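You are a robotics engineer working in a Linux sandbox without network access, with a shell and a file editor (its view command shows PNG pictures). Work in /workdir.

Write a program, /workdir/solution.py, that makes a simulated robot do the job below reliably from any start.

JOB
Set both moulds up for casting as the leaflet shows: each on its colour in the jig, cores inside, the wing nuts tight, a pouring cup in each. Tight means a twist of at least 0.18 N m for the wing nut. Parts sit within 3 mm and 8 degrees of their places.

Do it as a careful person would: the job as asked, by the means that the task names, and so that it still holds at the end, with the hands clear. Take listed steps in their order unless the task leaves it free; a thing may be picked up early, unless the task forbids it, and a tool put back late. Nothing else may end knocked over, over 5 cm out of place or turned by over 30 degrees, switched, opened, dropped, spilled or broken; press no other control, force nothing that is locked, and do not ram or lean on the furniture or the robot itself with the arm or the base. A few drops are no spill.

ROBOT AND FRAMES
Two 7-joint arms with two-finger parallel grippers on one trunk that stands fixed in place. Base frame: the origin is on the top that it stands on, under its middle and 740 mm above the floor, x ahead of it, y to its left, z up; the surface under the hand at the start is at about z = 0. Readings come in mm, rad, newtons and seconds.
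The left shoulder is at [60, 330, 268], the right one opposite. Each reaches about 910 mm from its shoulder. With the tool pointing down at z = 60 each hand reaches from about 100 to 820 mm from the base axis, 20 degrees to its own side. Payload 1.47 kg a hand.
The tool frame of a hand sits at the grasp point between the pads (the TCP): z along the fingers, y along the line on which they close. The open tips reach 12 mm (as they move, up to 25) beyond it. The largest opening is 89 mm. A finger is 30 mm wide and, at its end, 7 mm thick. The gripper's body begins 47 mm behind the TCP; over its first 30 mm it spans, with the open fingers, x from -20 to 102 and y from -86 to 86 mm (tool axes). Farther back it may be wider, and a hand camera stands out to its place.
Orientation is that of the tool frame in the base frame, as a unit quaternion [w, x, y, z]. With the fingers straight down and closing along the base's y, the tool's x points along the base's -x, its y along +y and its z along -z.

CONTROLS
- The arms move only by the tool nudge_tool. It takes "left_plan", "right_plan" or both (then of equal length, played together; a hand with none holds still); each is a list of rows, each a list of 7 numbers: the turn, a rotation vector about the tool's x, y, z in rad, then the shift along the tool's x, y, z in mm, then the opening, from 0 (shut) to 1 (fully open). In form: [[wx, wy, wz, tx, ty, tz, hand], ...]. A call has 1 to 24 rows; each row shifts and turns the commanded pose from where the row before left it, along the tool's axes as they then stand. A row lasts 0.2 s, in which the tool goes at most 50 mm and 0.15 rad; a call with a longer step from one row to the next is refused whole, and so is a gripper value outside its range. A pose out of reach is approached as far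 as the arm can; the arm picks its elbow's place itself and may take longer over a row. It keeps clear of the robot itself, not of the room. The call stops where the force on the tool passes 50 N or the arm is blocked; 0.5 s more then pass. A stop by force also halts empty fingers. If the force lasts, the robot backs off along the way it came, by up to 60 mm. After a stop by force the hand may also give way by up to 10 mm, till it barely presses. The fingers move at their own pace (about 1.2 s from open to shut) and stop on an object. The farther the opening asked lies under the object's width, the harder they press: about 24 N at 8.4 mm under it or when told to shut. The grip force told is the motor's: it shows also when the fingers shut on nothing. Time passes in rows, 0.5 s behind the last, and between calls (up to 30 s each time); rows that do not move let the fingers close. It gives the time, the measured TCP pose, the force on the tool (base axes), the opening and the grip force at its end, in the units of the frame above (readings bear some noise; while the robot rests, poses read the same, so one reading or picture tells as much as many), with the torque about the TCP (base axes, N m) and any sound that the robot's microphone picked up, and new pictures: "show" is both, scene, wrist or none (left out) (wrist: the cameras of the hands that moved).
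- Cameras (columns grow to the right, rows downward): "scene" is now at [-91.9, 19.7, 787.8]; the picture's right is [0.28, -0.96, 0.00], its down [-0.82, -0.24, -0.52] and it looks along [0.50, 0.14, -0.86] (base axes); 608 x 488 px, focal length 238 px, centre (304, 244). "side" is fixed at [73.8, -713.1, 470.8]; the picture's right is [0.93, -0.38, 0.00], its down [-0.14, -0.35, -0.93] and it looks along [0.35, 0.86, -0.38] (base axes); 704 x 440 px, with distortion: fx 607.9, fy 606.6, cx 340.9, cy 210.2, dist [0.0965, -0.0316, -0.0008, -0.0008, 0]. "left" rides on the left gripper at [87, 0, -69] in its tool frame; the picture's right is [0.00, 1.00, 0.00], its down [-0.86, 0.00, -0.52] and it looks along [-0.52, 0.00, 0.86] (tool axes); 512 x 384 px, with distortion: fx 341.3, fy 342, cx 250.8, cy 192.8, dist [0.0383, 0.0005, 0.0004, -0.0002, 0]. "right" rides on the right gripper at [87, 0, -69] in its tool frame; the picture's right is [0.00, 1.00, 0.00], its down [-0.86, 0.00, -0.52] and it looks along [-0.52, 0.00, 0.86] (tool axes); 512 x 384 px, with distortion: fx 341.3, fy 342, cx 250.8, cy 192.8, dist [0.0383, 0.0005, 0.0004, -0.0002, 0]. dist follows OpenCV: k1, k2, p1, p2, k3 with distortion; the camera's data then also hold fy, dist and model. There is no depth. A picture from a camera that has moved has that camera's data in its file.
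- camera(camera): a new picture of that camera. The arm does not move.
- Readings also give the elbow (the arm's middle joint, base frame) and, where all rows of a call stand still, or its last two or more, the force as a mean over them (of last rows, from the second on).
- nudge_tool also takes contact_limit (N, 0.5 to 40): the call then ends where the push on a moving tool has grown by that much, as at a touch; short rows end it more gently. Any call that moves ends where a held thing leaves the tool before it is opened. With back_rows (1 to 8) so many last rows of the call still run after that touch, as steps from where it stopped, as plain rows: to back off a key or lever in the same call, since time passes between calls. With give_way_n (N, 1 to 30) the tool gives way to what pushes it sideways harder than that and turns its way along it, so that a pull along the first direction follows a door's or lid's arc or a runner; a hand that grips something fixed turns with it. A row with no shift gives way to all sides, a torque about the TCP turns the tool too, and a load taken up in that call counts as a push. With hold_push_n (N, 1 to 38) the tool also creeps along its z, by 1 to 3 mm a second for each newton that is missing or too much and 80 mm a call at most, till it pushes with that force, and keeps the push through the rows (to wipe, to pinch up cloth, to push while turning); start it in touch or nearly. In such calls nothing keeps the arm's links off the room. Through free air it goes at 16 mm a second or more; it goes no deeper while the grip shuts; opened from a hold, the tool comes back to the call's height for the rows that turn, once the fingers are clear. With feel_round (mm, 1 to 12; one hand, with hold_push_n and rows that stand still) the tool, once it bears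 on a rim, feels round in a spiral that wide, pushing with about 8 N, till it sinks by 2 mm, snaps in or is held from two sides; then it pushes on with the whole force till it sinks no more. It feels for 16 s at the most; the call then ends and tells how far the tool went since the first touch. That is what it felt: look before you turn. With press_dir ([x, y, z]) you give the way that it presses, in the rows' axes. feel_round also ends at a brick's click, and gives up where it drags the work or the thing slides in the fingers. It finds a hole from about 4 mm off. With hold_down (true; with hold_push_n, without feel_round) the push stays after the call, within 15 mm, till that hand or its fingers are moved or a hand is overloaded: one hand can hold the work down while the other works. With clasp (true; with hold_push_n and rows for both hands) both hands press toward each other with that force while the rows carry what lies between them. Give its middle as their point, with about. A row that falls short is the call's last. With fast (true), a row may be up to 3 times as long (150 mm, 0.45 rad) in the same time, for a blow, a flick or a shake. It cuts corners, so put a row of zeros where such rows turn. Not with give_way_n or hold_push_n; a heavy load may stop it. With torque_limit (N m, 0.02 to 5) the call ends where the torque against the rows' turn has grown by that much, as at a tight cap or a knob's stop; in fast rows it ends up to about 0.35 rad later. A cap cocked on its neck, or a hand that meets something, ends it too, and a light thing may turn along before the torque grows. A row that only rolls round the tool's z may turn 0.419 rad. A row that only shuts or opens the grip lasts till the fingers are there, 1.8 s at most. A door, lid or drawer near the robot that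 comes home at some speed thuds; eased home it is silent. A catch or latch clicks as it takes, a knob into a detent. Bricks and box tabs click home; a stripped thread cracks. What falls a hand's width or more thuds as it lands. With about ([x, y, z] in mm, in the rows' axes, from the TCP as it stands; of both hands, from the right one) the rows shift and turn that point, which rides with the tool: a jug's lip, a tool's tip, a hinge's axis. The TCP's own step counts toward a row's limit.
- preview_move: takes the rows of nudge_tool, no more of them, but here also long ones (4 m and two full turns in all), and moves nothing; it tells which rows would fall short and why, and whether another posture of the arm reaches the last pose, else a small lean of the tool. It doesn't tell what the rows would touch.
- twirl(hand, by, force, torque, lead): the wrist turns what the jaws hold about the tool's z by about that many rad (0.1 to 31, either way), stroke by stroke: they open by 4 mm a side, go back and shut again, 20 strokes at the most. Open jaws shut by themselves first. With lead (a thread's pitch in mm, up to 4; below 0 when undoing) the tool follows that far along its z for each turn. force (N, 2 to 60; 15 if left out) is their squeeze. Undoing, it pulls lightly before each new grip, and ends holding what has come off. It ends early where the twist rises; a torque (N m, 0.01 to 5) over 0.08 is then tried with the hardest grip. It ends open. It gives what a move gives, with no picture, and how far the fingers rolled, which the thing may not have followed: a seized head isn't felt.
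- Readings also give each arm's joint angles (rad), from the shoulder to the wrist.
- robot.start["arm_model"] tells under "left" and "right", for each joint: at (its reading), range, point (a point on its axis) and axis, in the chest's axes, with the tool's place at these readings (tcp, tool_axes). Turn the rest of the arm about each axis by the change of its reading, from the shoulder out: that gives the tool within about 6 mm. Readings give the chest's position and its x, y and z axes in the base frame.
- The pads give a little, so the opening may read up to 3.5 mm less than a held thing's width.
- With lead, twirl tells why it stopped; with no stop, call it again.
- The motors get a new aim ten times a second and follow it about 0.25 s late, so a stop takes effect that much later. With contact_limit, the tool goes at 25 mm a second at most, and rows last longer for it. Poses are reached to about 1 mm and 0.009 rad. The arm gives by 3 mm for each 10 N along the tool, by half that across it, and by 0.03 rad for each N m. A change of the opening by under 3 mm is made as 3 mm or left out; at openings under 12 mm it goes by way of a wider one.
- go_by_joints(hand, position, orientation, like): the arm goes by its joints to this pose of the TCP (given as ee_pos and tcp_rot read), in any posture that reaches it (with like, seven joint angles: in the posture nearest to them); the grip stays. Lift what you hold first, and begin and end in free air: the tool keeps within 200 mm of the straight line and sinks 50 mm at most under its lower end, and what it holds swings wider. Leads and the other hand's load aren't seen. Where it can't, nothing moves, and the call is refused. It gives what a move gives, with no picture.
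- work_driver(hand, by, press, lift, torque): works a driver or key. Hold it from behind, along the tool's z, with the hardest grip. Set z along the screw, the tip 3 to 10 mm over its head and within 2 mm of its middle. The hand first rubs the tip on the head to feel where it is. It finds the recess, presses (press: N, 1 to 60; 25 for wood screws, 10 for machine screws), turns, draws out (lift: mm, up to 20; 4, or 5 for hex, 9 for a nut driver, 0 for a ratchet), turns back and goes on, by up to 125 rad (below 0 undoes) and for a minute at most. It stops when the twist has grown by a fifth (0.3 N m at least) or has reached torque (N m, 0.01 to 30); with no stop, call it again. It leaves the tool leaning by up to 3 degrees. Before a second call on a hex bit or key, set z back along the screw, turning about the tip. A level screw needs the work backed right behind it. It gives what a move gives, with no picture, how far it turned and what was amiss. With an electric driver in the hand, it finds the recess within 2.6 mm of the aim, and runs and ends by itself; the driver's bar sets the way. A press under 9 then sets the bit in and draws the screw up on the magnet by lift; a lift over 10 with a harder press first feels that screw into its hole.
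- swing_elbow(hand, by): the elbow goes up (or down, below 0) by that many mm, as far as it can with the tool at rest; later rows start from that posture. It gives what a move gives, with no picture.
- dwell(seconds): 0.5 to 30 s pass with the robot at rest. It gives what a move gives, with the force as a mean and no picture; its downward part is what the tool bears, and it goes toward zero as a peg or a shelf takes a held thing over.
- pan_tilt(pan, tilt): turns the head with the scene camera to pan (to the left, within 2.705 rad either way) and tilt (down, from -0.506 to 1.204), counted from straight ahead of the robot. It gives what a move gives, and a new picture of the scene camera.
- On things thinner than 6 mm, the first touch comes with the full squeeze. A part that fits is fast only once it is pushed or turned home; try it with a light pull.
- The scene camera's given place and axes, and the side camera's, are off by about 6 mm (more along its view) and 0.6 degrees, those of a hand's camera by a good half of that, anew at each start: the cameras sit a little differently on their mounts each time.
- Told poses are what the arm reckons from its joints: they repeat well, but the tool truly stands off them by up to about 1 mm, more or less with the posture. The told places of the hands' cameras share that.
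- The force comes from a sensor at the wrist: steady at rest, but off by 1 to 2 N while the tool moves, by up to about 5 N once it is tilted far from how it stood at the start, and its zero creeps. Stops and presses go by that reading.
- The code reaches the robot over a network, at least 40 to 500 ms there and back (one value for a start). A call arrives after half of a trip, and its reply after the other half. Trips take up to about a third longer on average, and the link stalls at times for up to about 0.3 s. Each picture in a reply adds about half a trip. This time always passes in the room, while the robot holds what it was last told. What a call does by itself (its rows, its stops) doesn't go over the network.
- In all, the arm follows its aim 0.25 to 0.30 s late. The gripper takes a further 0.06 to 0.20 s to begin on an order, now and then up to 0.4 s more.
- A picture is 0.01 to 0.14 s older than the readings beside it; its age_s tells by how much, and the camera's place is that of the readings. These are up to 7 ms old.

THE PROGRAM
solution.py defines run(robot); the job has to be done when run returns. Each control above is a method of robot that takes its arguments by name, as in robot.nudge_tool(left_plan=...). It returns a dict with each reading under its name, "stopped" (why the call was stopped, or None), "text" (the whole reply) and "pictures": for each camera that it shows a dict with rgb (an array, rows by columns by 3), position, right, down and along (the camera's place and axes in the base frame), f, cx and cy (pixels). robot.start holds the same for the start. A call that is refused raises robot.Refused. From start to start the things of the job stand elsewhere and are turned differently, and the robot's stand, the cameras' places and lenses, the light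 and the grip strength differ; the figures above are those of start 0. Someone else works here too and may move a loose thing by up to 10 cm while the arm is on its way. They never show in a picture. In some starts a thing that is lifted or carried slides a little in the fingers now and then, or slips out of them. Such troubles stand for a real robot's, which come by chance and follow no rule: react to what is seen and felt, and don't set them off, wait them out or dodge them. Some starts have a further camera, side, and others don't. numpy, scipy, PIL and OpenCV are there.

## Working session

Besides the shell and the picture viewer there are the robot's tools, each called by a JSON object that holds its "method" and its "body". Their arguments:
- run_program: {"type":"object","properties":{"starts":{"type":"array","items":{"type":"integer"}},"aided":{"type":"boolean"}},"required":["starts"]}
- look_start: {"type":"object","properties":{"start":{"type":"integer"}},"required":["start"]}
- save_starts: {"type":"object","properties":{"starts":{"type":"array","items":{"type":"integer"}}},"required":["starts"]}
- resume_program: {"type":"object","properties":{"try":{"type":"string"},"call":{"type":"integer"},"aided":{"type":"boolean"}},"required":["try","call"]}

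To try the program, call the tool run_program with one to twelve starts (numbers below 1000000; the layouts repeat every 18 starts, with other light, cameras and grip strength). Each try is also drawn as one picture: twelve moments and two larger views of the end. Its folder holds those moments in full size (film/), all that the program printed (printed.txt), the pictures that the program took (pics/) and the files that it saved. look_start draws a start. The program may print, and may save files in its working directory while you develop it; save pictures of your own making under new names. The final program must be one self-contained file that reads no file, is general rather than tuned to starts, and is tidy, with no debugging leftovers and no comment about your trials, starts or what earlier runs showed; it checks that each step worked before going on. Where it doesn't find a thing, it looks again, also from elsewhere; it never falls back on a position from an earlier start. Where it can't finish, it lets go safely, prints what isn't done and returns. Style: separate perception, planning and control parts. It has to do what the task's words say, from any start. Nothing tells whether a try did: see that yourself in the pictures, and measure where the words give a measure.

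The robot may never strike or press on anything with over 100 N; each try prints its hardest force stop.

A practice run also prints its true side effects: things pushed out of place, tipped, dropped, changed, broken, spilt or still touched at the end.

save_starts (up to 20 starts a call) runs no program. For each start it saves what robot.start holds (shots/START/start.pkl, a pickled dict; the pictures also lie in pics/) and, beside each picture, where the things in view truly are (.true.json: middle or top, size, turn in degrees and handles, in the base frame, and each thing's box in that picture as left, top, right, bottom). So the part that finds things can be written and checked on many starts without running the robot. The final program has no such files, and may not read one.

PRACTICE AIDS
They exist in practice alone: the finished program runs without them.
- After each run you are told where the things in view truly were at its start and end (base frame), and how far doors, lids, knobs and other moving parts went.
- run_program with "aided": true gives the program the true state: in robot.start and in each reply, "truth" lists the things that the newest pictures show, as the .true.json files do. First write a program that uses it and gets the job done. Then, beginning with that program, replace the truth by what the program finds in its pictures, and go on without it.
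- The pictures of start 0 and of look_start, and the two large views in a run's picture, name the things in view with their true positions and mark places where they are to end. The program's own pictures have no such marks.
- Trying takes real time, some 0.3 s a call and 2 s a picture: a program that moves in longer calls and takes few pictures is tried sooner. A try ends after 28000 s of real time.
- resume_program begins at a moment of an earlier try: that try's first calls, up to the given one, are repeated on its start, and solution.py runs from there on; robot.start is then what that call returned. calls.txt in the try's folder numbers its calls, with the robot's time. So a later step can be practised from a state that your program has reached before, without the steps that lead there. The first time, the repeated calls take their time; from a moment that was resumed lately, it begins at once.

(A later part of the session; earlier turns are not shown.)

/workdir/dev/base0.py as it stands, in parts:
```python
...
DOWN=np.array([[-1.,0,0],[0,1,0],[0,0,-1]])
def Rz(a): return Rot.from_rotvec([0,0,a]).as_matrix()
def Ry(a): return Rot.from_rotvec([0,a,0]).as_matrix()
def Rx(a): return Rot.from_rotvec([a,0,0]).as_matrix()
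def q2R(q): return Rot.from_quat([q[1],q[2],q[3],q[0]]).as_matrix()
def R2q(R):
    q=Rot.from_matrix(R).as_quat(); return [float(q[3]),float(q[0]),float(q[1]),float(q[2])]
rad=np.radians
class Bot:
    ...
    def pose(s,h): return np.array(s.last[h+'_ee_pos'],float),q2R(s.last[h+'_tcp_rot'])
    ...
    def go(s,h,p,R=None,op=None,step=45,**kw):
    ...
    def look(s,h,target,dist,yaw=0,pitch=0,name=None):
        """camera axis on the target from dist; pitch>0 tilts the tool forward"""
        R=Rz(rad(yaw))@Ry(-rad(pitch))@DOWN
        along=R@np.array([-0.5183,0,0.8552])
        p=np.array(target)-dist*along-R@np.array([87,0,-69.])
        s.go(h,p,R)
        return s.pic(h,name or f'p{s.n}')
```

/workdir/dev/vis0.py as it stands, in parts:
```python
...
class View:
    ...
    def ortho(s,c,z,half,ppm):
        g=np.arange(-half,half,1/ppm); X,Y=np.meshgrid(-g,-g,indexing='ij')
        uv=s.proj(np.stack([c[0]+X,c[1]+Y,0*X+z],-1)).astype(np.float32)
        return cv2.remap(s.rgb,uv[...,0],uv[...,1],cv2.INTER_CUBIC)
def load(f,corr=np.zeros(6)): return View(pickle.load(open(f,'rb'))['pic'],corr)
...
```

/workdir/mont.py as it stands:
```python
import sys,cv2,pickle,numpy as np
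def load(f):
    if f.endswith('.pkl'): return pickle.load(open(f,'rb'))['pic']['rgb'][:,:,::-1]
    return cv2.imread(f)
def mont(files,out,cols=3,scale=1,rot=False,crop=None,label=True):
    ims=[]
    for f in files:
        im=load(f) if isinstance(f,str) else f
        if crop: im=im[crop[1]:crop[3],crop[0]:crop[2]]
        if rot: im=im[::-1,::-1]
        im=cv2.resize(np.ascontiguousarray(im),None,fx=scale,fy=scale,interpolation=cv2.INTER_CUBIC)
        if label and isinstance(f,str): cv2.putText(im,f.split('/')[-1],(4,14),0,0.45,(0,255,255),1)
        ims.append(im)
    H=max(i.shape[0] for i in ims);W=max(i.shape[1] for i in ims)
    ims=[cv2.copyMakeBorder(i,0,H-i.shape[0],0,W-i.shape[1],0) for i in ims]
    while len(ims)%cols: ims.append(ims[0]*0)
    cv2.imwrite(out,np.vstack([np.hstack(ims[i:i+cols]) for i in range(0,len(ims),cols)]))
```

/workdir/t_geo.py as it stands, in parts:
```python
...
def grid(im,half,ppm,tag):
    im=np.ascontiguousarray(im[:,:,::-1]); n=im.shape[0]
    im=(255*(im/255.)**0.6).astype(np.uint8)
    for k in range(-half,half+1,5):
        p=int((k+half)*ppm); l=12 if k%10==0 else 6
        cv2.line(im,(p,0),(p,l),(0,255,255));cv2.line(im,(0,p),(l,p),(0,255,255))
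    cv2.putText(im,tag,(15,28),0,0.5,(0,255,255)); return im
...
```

```bash
cd /workdir; grep -E "STOP|grip" runs/006_start0/log.txt | cut -c1-200; python3 -c "
from mont import *
d='runs/006_start0/'
mont([d+f'{n}_{k}.pkl' for n in ('core','up','nut','cup') for k in ('held','under','side1')]+[d+'core_side0.pkl'],'m1.png',5,1.3,False,crop=(106,70,406,350))
"
```

```text
grip 39.1 0.0 [0.2, -0.1, 0.2]
grip 0.0 17.5 [0.1, -0.1, 0.2]
grip 40.0 0.0 [-0.2, -0.1, -0.2]
grip 63.9 0.0 [0.2, 0.0, 0.3]
grip 46.5 22.9 [0.2, 0.2, 0.3]
STOP stopped in row 3 (right hand): the force on the tool changed by as much as was asked; the commanded pose now lies on the row's line, as far along as the tool got
grip 63.9 0.1 [0.0, -0.4, 0.0]
grip 32.0 0.1 [-0.1, 0.1, -0.1]
grip 16.8 23.8 [-0.1, -0.5, 0.0]
grip 32.4 0.1 [0.1, -0.4, -0.1]
grip 48.3 0.0 [0.1, -0.1, 0.0]
grip 29.7 23.9 [0.1, -0.6, 1.0]
grip 47.6 0.1 [0.0, 0.1, 0.1]
```

View /workdir/m1.png

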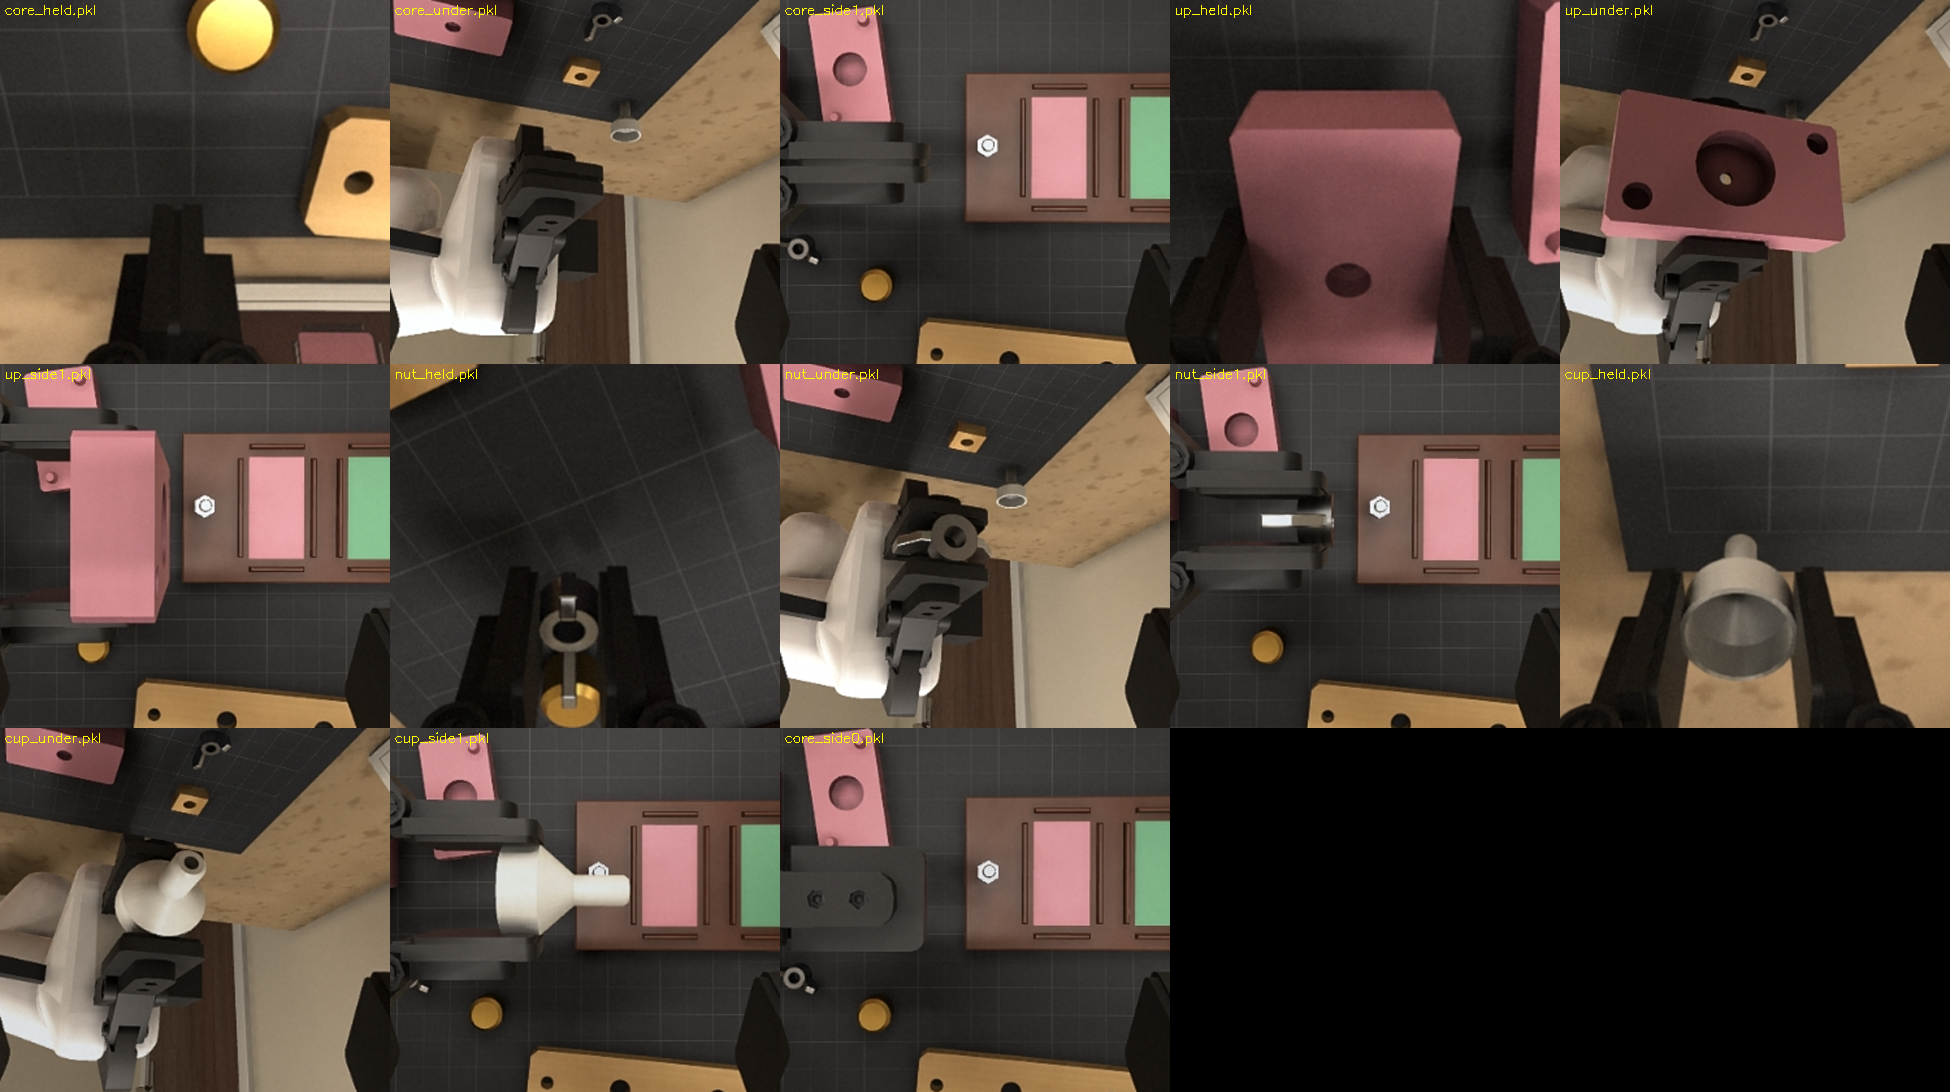

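```bash
cd /workdir; cat > t_geo2.py <<'E'
from t_geo import *
ims=[]
for n,dz in (('cup_side1',0),('nut_side1',0),('core_side0',14),('nut_side1',15)):
    d=pickle.load(open(f'runs/006_start0/{n}.pkl','rb')); v=View(d['pic'],CL); p=np.array(d['state']['right_ee_pos']); print(p)
    ims.append(grid(v.ortho(p[:2]+[0,15],p[2]+dz,45,9),45,9,n+' centre=tcp+15'))
mont(ims,'m1.png',2)
E
python3 t_geo2.py
```

```text
Traceback (most recent call last):
  File "/workdir/t_geo2.py", line 4, in <module>
    d=pickle.load(open(f'runs/006_start0/{n}.pkl','rb')); v=View(d['pic'],CL); p=np.array(d['state']['right_ee_pos']); print(p)
                                                                                          ~~~~~~~~~~^^^^^^^^^^^^^^^^
KeyError: 'right_ee_pos'
```

View /workdir/m1.png

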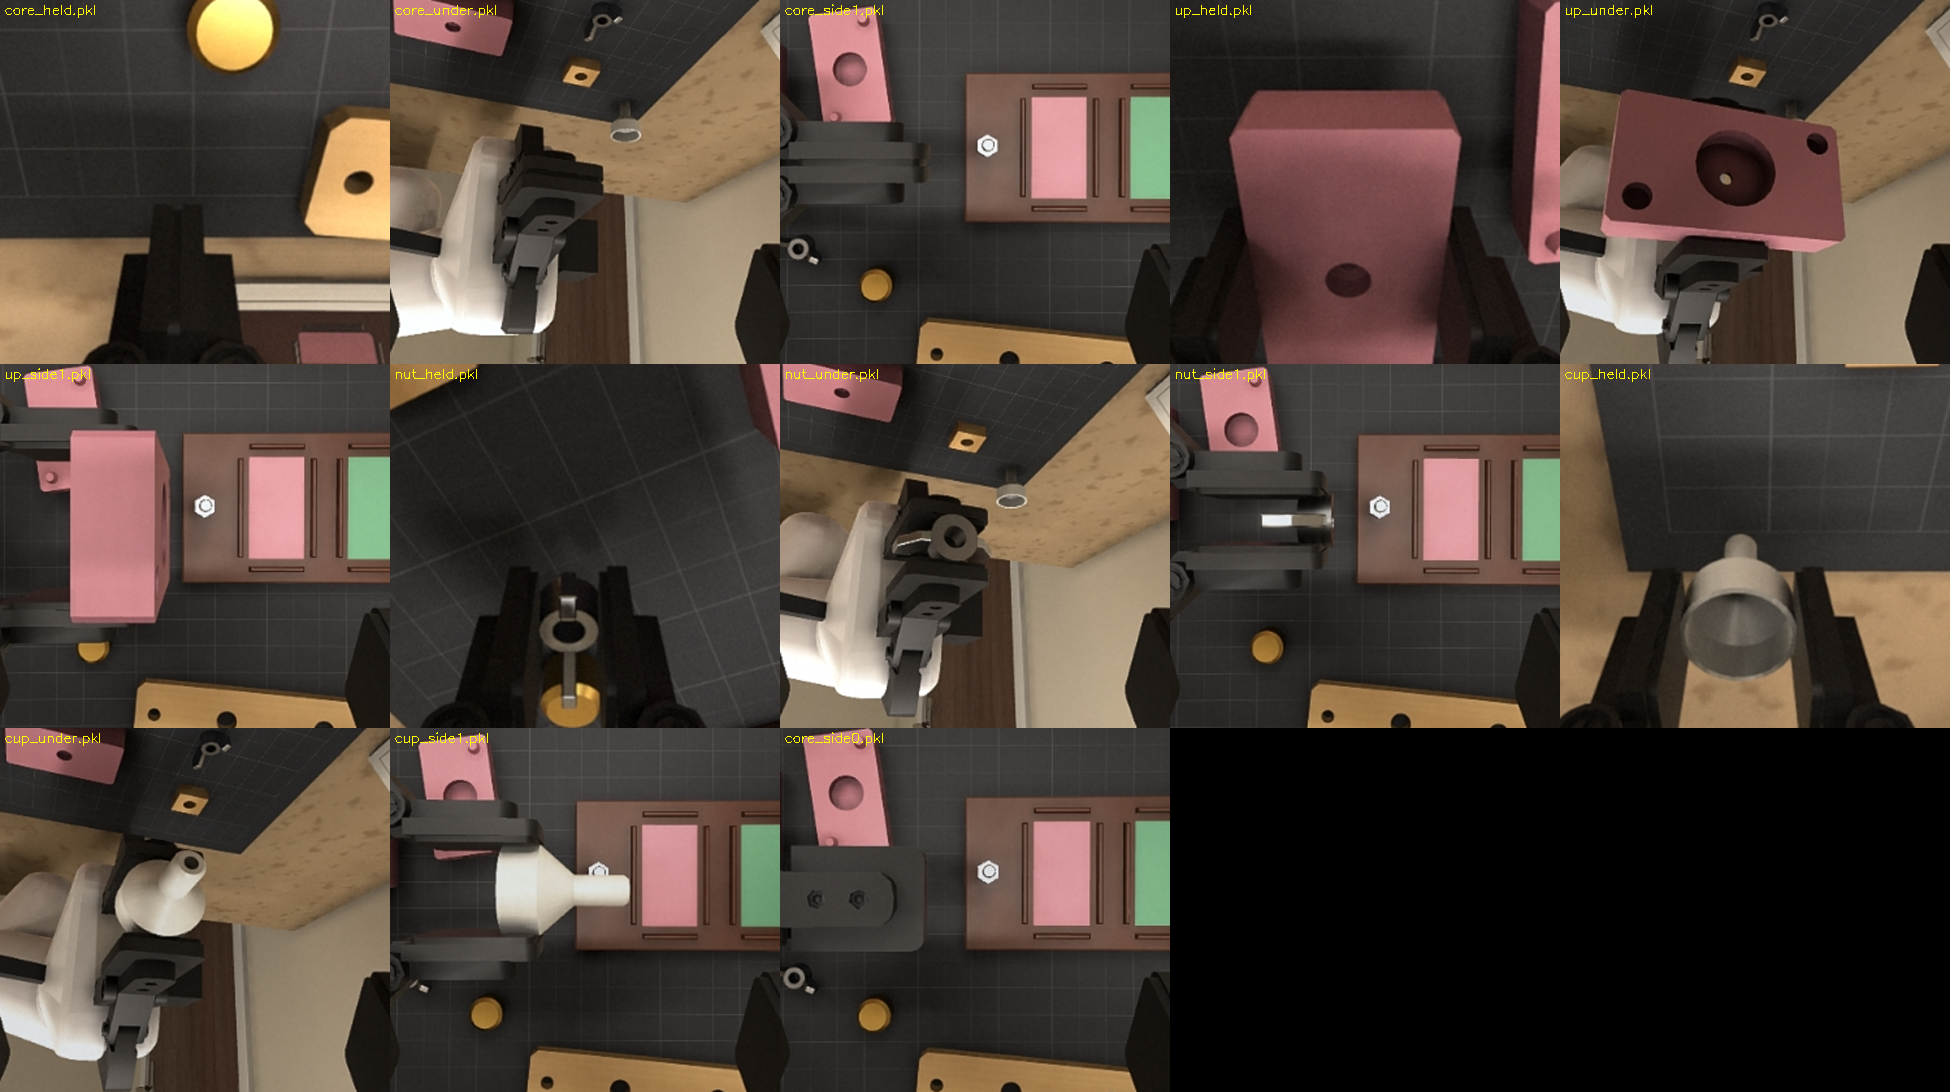

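```bash
cd /workdir; sed -i "s/p=np.array(d\['state'\]\['right_ee_pos'\]); print(p)/p=np.array([330,-20,200.]); print(list(d['state']))/; s/,45,9)/,45,7)/; s/,45,9,n/,45,7,n/" t_geo2.py; python3 t_geo2.py
```

```text
['stopped', 'text', 'taken']
['stopped', 'text', 'taken']
['stopped', 'text', 'taken']
['stopped', 'text', 'taken']
```

View /workdir/m1.png

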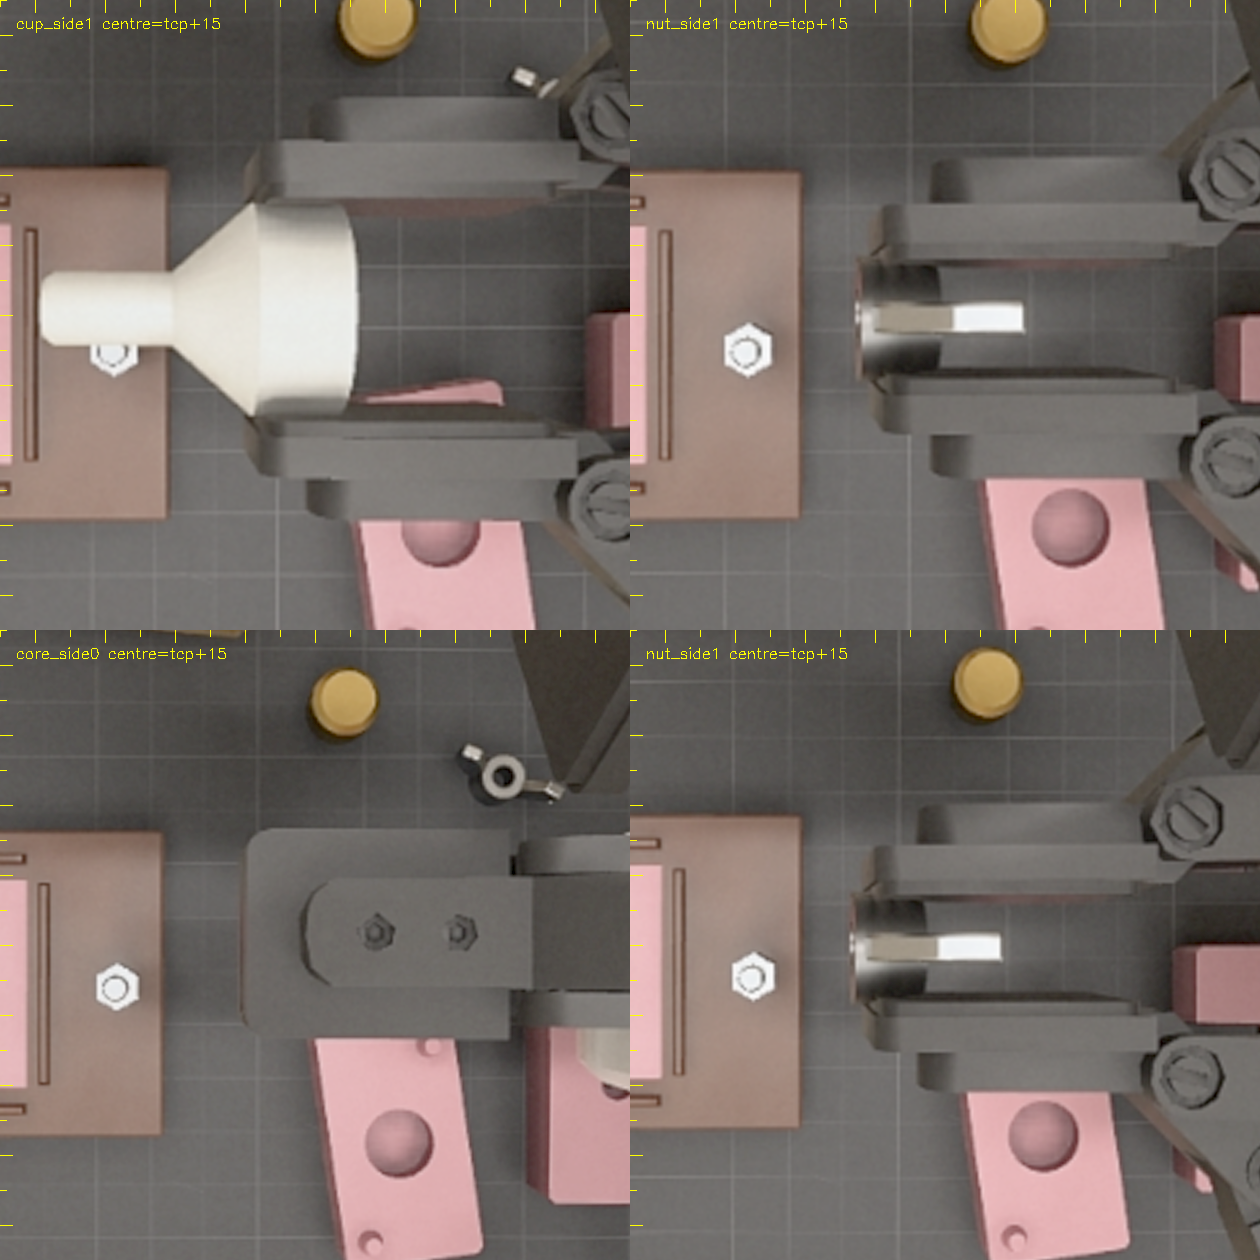

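```bash
cd /workdir; python3 -c "
import pickle,sys; sys.path.insert(0,'dev')
from base0 import *
for s in (0,3,7,12):
    d=pickle.load(open(f'shots/{s}/start.pkl','rb'))
    for h in ('left','right'):
        p=d['pictures'][h]; R=q2R(d[h+'_tcp_rot'])
        print(s,h,np.round(R.T@(p['position']-np.array(d[h+'_ee_pos'])),2),np.round(R.T@p['along'],4),p['f'],p['fy'],p['cx'],p['cy'],p['dist'],p['rgb'].shape)
"
cat dev/base0.py > solution.py; cat >> solution.py <<'E'
def run(robot):
    import contextlib
    b=Bot(robot); h='right'
    f=open('log.txt','w')
    with contextlib.redirect_stdout(f):
        b.go('left',[330,330,300],DOWN)
        b.go(h,[400,-250,250],DOWN)
        b.look(h,[522,-282,12],150,20,-31,'core_top')
        b.go(h,[470,-250,150],Rz(rad(-45))@DOWN)
        b.look(h,[522,-282,12],150,-90,10,'core_side')
        b.go(h,[400,-250,250],Rz(rad(-30))@DOWN)
        b.go(h,[330,-20,200],Rx(rad(90))@DOWN)
        b.go('left',[330,200,400],Rz(rad(90))@DOWN)
        b.look('left',[330,-90,200],330,90,-31,'hand_x')
        b.go(h,[330,-20,200],Ry(rad(-90))@Rx(rad(90))@DOWN)
        for o in (1,0.6,0.2):
            b.last=robot.nudge_tool(right_plan=[[0,0,0,0,0,0,o]]); print(b.last['right_finger_gap'],b.last['right_ee_pos'])
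            b.look('left',[330,-60,200],260,90,-31,f'hand_y{o}')
        b.go('left',[330,330,300],Rz(rad(90))@DOWN)
        b.look('left',[355,341,12],170,90,-31,'cup_top')
    f.close()
E
```

```text
0 left [ 8.726e+01 -1.000e-02 -6.948e+01] [-0.5171 -0.0021  0.8559] 341.3 342.0 250.8 192.8 [ 0.0383  0.0005  0.0004 -0.0002  0.    ] (384, 512, 3)
0 right [ 86.6   0.1 -69.4] [-0.5181  0.      0.8553] 341.3 342.0 250.8 192.8 [ 0.0383  0.0005  0.0004 -0.0002  0.    ] (384, 512, 3)
3 left [ 86.7   -0.83 -69.1 ] [-0.5182 -0.0013  0.8553] 341.3 342.0 250.8 192.8 [ 0.0383  0.0005  0.0004 -0.0002  0.    ] (384, 512, 3)
3 right [ 87.   -0.2 -69.5] [-5.184e-01 -1.000e-04  8.551e-01] 341.3 342.0 250.8 192.8 [ 0.0383  0.0005  0.0004 -0.0002  0.    ] (384, 512, 3)
7 left [ 86.   -0.6 -69.1] [-0.5162 -0.0013  0.8565] 341.3 342.0 250.8 192.8 [ 0.0383  0.0005  0.0004 -0.0002  0.    ] (384, 512, 3)
7 right [ 86.96  -0.27 -69.67] [-0.5172 -0.0017  0.8558] 341.3 342.0 250.8 192.8 [ 0.0383  0.0005  0.0004 -0.0002  0.    ] (384, 512, 3)
12 left [ 86.3    0.87 -69.2 ] [-0.5167 -0.0021  0.8561] 341.3 342.0 250.8 192.8 [ 0.0383  0.0005  0.0004 -0.0002  0.    ] (384, 512, 3)
12 right [ 86.7  -0.1 -69.4] [-0.5171 -0.001   0.8559] 341.3 342.0 250.8 192.8 [ 0.0383  0.0005  0.0004 -0.0002  0.    ] (384, 512, 3)
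```

{"method": "run_program", "body": {"starts": [11]}}

```text
start 11: the program ran to its end; ended at 38 s after 25 calls; force stops 1, the hardest at 65 N; side effects: none; picture: runs/007_start11/film.png
truly, at the start (base frame, mm): lower green mould half middle [285.0, 95.0, 22.0], turned -90.0 degrees; upper green mould half middle [213.0, 241.0, 19.0], turned 162.0 degrees; small brass core middle [449.0, 84.0, 19.0], turned -146.0 degrees; small brass core middle [496.0, 214.0, 19.0], turned -147.0 degrees; lower pink mould half middle [285.0, -255.0, 22.0], turned -90.0 degrees; upper pink mould half middle [274.0, -405.0, 19.0], turned 70.0 degrees; large brass core middle [522.0, -282.0, 12.0], turned -89.0 degrees; clamp bar middle [445.0, -80.0, 14.0], turned -90.0 degrees; pouring cup middle [355.0, 341.0, 12.0], turned 118.0 degrees; pouring cup middle [392.0, -243.0, 30.0], turned -44.0 degrees; wing nut middle [285.0, 265.0, 20.0], turned -90.0 degrees; wing nut middle [460.0, -378.0, 20.0], turned 159.0 degrees; casting leaflet middle [630.0, -80.0, 133.0], turned -90.0 degrees; casting jig middle [320.0, -80.0, 44.0], turned -90.0 degrees; black project board middle [345.0, -80.0, 11.0], turned -90.0 degrees; blue t-shirt middle [497.0, 473.0, 44.0], its own corners (two of the hem, then the upper outer ends) [[489.0, 567.0, 3.0], [516.0, 463.0, 2.0], [369.0, 554.0, 12.0], [557.0, 542.0, 1.0]], the middle of its top edge [466.0, 363.0, 5.0], 12% lying open
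truly, at the end (base frame, mm): lower green mould half middle [285.0, 95.0, 22.0], turned -90.0 degrees; upper green mould half middle [213.0, 241.0, 19.0], turned 162.0 degrees; small brass core middle [449.0, 84.0, 19.0], turned -146.0 degrees; small brass core middle [496.0, 214.0, 19.0], turned -147.0 degrees; lower pink mould half middle [285.0, -255.0, 22.0], turned -90.0 degrees; upper pink mould half middle [274.0, -405.0, 19.0], turned 70.0 degrees; large brass core middle [522.0, -282.0, 12.0], turned -89.0 degrees; clamp bar middle [445.0, -80.0, 14.0], turned -90.0 degrees; pouring cup middle [355.0, 341.0, 12.0], turned 118.0 degrees; pouring cup middle [392.0, -243.0, 30.0], turned -44.0 degrees; wing nut middle [285.0, 265.0, 20.0], turned -90.0 degrees; wing nut middle [460.0, -378.0, 20.0], turned 159.0 degrees; blue t-shirt middle [497.0, 473.0, 44.0], its own corners (two of the hem, then the upper outer ends) [[489.0, 567.0, 3.0], [516.0, 463.0, 2.0], [369.0, 554.0, 12.0], [557.0, 542.0, 1.0]], the middle of its top edge [466.0, 363.0, 5.0], 12% lying open; casting jig middle [320.0, -80.0, 44.0], turned -90.0 degrees; black project board middle [345.0, -80.0, 11.0], turned -90.0 degrees; casting leaflet middle [648.0, -75.0, 133.0], turned -88.0 degrees
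```

```bash
cd /workdir; cut -c1-110 runs/007_start11/log.txt; cat > t_geo2.py <<'E'
from t_geo import *
d='runs/007_start11/'
ims=[]
for n,c,half,ppm in (('hand_x',[330,-90],130,2.4),('hand_y1',[330,-50],100,3.1),('hand_y0.6',[330,-50],100,3.1),('hand_y0.2',[330,-50],100,3.1)):
    ims.append(grid(load(d+n+'.pkl').ortho(c,200,half,ppm),half,ppm,n))
from mont import load as l2
for n in ('core_top','core_side'): ims.append(cv2.resize(l2(d+n+'.pkl')[112:272,171:331],None,fx=3.9,fy=3.9,interpolation=cv2.INTER_CUBIC))
mont(ims,'m1.png',3)
E
python3 t_geo2.py
```

```text
left go [330 330 300] err [ 0.8 -1.2 -0.3] [0.004 0.002 0.004] F [0.4, -0.1, 0.4] gap 88.8 q [0.557, -0.799, -
right go [ 400 -250  250] err [-0.2 -0.1 -0.3] [ 0.002  0.002 -0.004] F [-0.4, 0.1, 0.1] gap 88.8 q [1.288, -0
STOP stopped in row 6 (right hand): the force on the tool passed its limit at 65 N (the readings are from afte
right go [ 558.1 -268.8   58. ] err [-12.4   1.7  26. ] [-0.012 -0.078  0.039] F [-5.4, -1.5, 3.2] gap 88.8 q 
right go [ 470 -250  150] err [-1.2  0.4  1.3] [0.012 0.004 0.003] F [-0.8, -0.1, -0.2] gap 88.8 q [1.497, -0.
right go [ 522.  -280.8   72. ] err [ 0.4  0.1 -0.8] [ 0.005  0.002 -0.008] F [-0.5, 0.7, 0.0] gap 88.8 q [1.2
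right go [ 400 -250  250] err [-0.7 -0.5  0. ] [-0.006 -0.     0.007] F [-0.6, -0.1, 0.3] gap 88.8 q [2.532, 0
right go [330 -20 200] err [  43.1 -142.7   33.1] [ 0.962 -0.26   0.263] F [-1.5, 0.3, 0.0] gap 88.8 q [3.06, 
left go [330 200 400] err [-0.9  1.  -0.5] [ 0.001 -0.004 -0.003] F [0.3, 0.0, 0.2] gap 88.8 q [0.246, -0.576,
left go [330.  -52.2 426. ] err [-0.2 -0.8  1.2] [-0.003 -0.003  0.001] F [0.7, 0.6, 0.0] gap 88.8 q [0.412, -
right go [330 -20 200] err [  43.2 -142.    33.1] [0.988 0.564 1.686] F [-1.3, 0.3, 0.4] gap 88.8 q [3.058, 0.
88.8 [373.2, -162.0, 233.1]
left go [330. -22. 356.] err [ 0.1  0.4 -0. ] [-0.002  0.001  0.001] F [0.4, 0.2, 0.1] gap 88.8 q [0.393, -0.4
52.8 [373.2, -162.0, 233.1]
left go [330. -22. 356.] err [0.2 0.2 0.2] [-0.     0.     0.001] F [0.4, 0.1, 0.3] gap 88.8 q [0.391, -0.435,
18.0 [373.2, -162.0, 233.1]
left go [330. -22. 356.] err [-0.9 -0.8  0.1] [-0.     0.     0.001] F [0.3, 0.2, 0.7] gap 88.8 q [0.393, -0.4
left go [330 330 300] err [-1.7  0.2 -1.5] [-0.001  0.004 -0.006] F [0.5, 0.1, 0.4] gap 88.8 q [0.099, -0.738,
left go [355.  379.4  78. ] err [ 0.7  0.6 -0.2] [ 0.003  0.    -0.001] F [0.3, 0.2, 0.7] gap 88.8 q [0.283, -
```

View /workdir/m1.png

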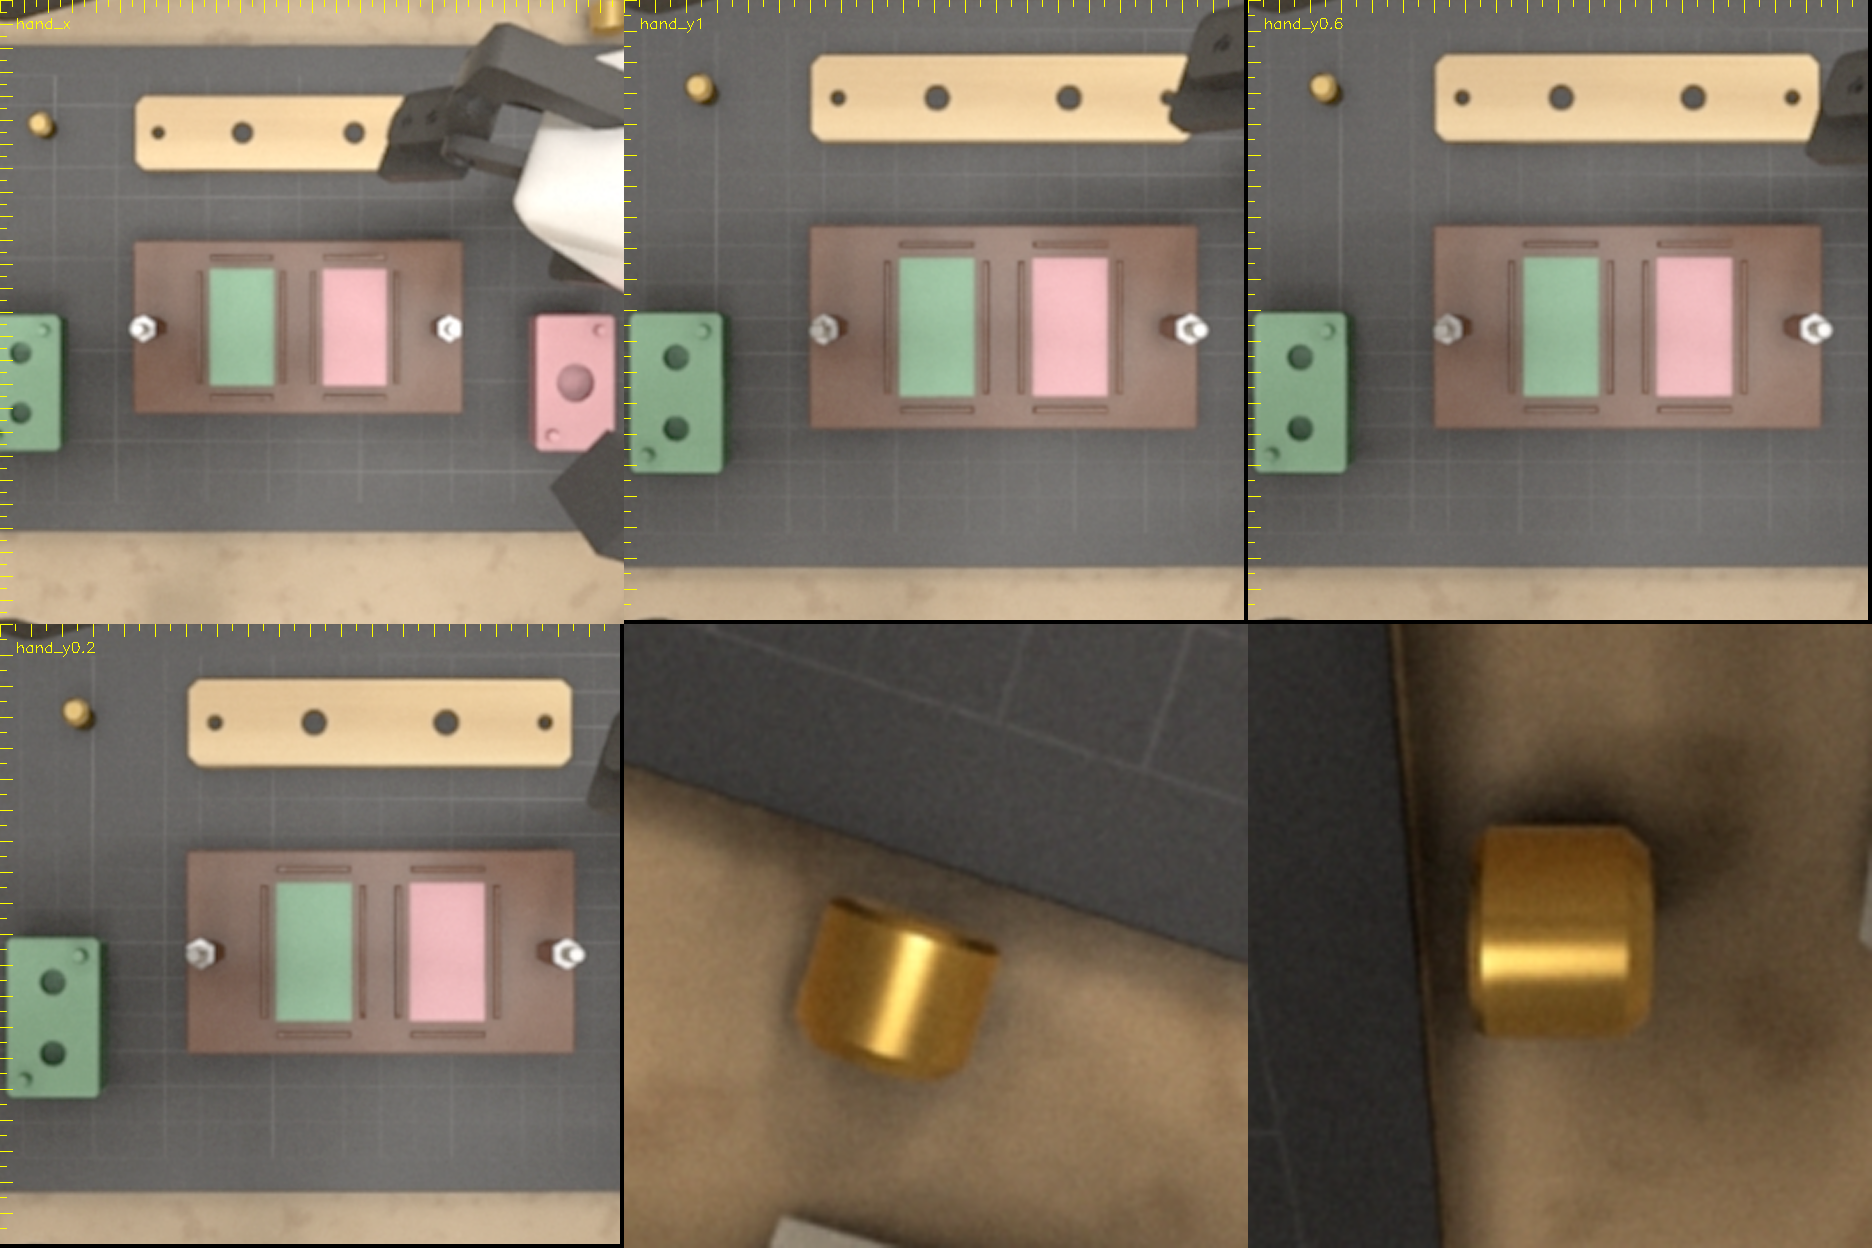

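```bash
cd /workdir; cat dev/base0.py > solution.py; cat >> solution.py <<'E'
def run(robot):
    import contextlib
    b=Bot(robot); h='right'
    f=open('log.txt','w')
    with contextlib.redirect_stdout(f):
        b.go('left',[330,330,300],DOWN)
        b.go(h,[400,-130,250],DOWN)
        b.go(h,[330,-20,200],Rx(rad(90))@DOWN)
        b.go('left',[330,250,400],Rz(rad(90))@DOWN)
        b.look('left',[330,-90,200],330,90,-31,'hand_x')
        b.go(h,[330,-20,200],Ry(rad(90))@Rx(rad(90))@DOWN)
        for o in (1,0.6,0.2):
            b.last=robot.nudge_tool(right_plan=[[0,0,0,0,0,0,o]]); print(b.last['right_finger_gap'],b.last['right_ee_pos'])
            b.look('left',[330,-60,200],300,90,-31,f'hand_y{o}')
        b.go('left',[330,330,350],Rz(rad(90))@DOWN)
        for hh,p,sg in (('left',[330,330,300],-1),('right',[330,-330,300],1)):
            t=b.last['time']
            b.last=robot.go_by_joints(hand=hh,position=p,orientation=R2q(Rz(np.pi)@DOWN),like=[0,-0.6,0,2.4,0,1.3,0])
            print('joints',b.last['stopped'],b.last[hh+'_ee_pos'],b.last[hh+'_joint angles'],b.last['time']-t)
            for k in range(4):
                b.last=robot.nudge_tool(**{hh+'_plan':[[0,0,0.1*k,5*k,0,0,1]]},show='wrist'); p=b.last['pictures'][hh]; P,R=b.pose(hh)
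                print(np.round(R.T@(p['position']-P),2),np.round(R.T@p['along'],4),np.round(R.T@p['right'],4),P,b.last[hh+'_joint angles'])
        b.last=robot.pan_tilt(pan=0.0,tilt=0.9); pickle.dump(dict(pic=b.last['pictures']['scene']),open('scene.pkl','wb'))
    f.close()
E
```

```text
(no output)
```

{"method": "run_program", "body": {"starts": [0]}}

```text
start 0: the program crashed; ended at 27 s after 21 calls; force stops 0; side effects: none; picture: runs/008_start0/film.png
truly, at the start (base frame, mm): lower green mould half middle [256.0, 334.0, 22.0], turned -48.0 degrees; upper green mould half middle [204.0, 444.0, 19.0], turned 134.0 degrees; small brass core middle [415.0, 330.0, 19.0], turned -169.0 degrees; small brass core middle [488.0, 400.0, 19.0], turned -24.0 degrees; lower pink mould half middle [264.0, -68.0, 22.0], turned -82.0 degrees; upper pink mould half middle [285.0, -145.0, 19.0], turned -90.0 degrees; large brass core middle [473.0, -65.0, 19.0], turned -32.0 degrees; clamp bar middle [481.0, 84.0, 14.0], turned 85.0 degrees; pouring cup middle [393.0, 459.0, 30.0], turned -25.0 degrees; pouring cup middle [472.0, -231.0, 30.0], turned 106.0 degrees; wing nut middle [285.0, 465.0, 20.0], turned -90.0 degrees; wing nut middle [395.0, -108.0, 20.0], turned 66.0 degrees; casting leaflet middle [630.0, 120.0, 133.0], turned -90.0 degrees; casting jig middle [320.0, 120.0, 44.0], turned -90.0 degrees; black project board middle [345.0, 120.0, 11.0], turned -90.0 degrees
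truly, at the end (base frame, mm): lower green mould half middle [256.0, 334.0, 22.0], turned -48.0 degrees; upper green mould half middle [204.0, 444.0, 19.0], turned 134.0 degrees; small brass core middle [415.0, 330.0, 19.0], turned -169.0 degrees; small brass core middle [488.0, 400.0, 19.0], turned -24.0 degrees; lower pink mould half middle [264.0, -68.0, 22.0], turned -82.0 degrees; upper pink mould half middle [285.0, -145.0, 19.0], turned -90.0 degrees; large brass core middle [473.0, -65.0, 19.0], turned -32.0 degrees; clamp bar middle [481.0, 84.0, 14.0], turned 85.0 degrees; pouring cup middle [393.0, 459.0, 30.0], turned -25.0 degrees; pouring cup middle [472.0, -231.0, 30.0], turned 106.0 degrees; wing nut middle [285.0, 465.0, 20.0], turned -90.0 degrees; wing nut middle [395.0, -108.0, 20.0], turned 66.0 degrees; casting jig middle [320.0, 120.0, 44.0], turned -90.0 degrees; black project board middle [345.0, 120.0, 11.0], turned -90.0 degrees; casting leaflet middle [630.0, 120.0, 133.0], turned -90.0 degrees
Traceback (most recent call last):
  File "solution.py", line 65, in run
    b.last=robot.nudge_tool(**{hh+'_plan':[[0,0,0.1*k,5*k,0,0,1]]},show='wrist'); p=b.last['pictures'][hh]; P,R=b.pose(hh)
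           ~~~~~~~~~~~~~~~~^^^^^^^^^^^^^^^^^^^^^^^^^^^^^^^^^^^^^^^^^^^^^^^^^^^^^
Refused: row 1 steps farther than a row can; nothing moved
```

```bash
cd /workdir; tail -10 runs/008_start0/log.txt; cat > t_geo2.py <<'E'
from t_geo import *
d='runs/008_start0/'
ims=[]
for n,c,half,ppm in (('hand_x',[330,-120],130,2.4),('hand_y1',[330,-70],100,3.1),('hand_y0.6',[330,-70],100,3.1),('hand_y0.2',[330,-70],100,3.1)):
    ims.append(grid(load(d+n+'.pkl',CL).ortho(c,200,half,ppm),half,ppm,n))
ims.append(d+'scene.pkl')
mont(ims,'m1.png',3)
E
python3 t_geo2.py
```

```text
88.8 [330.0, -20.4, 199.5]
left go [330.  -22.1 396. ] err [ 0.5 -0.5  0.7] [-0.001  0.004 -0.   ] F [0.4, 0.9, 0.5] gap 88.8 q [0.908, -0.421, -0.136, 2.133, 0.377, 1.059, -0.923]
52.9 [330.0, -20.2, 199.6]
left go [330.  -22.1 396. ] err [-0.3  0.3 -0. ] [0.004 0.002 0.001] F [0.3, 0.6, 0.2] gap 88.8 q [0.906, -0.424, -0.131, 2.136, 0.372, 1.059, -0.92]
17.9 [330.0, -20.2, 199.6]
left go [330.  -22.1 396. ] err [ 0.6 -0.3  0.8] [-0.005  0.003 -0.003] F [0.1, 0.7, 0.3] gap 88.8 q [0.908, -0.417, -0.136, 2.129, 0.379, 1.066, -0.922]
left go [330 330 350] err [-0.2  0.4  0.9] [ 0.     0.006 -0.   ] F [0.1, -0.9, -0.2] gap 88.8 q [0.625, -0.789, -0.387, 2.278, -0.267, 1.611, -1.237]
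joints None [330.0, 330.5, 300.2] [0.0, -0.731, -0.002, 2.452, 0.002, 1.421, 0.0] 2.1999999999999993
[ 85.8    0.51 -69.2 ] [-0.5159 -0.0011  0.8567] [-2.5e-03  1.0e+00 -2.0e-04] [330.1 330.7 300.1] [0.0, -0.73, -0.002, 2.45, 0.0, 1.421, 0.0]
[ 86.17   0.58 -69.28] [-0.5161 -0.0024  0.8565] [-0.0021  1.      0.0016] [335.4 329.6 299.7] [0.028, -0.71, -0.021, 2.44, -0.01, 1.412, -0.086]Traceback (most recent call last):
  File "/workdir/t_geo2.py", line 7, in <module>
    mont(ims,'m1.png',3)
    ~~~~^^^^^^^^^^^^^^^^
  File "/workdir/mont.py", line 8, in mont
    im=load(f) if isinstance(f,str) else f
       ~~~~^^^
  File "/workdir/mont.py", line 3, in load
    if f.endswith('.pkl'): return pickle.load(open(f,'rb'))['pic']['rgb'][:,:,::-1]
                                              ~~~~^^^^^^^^
FileNotFoundError: [Errno 2] No such file or directory: 'runs/008_start0/scene.pkl'
```

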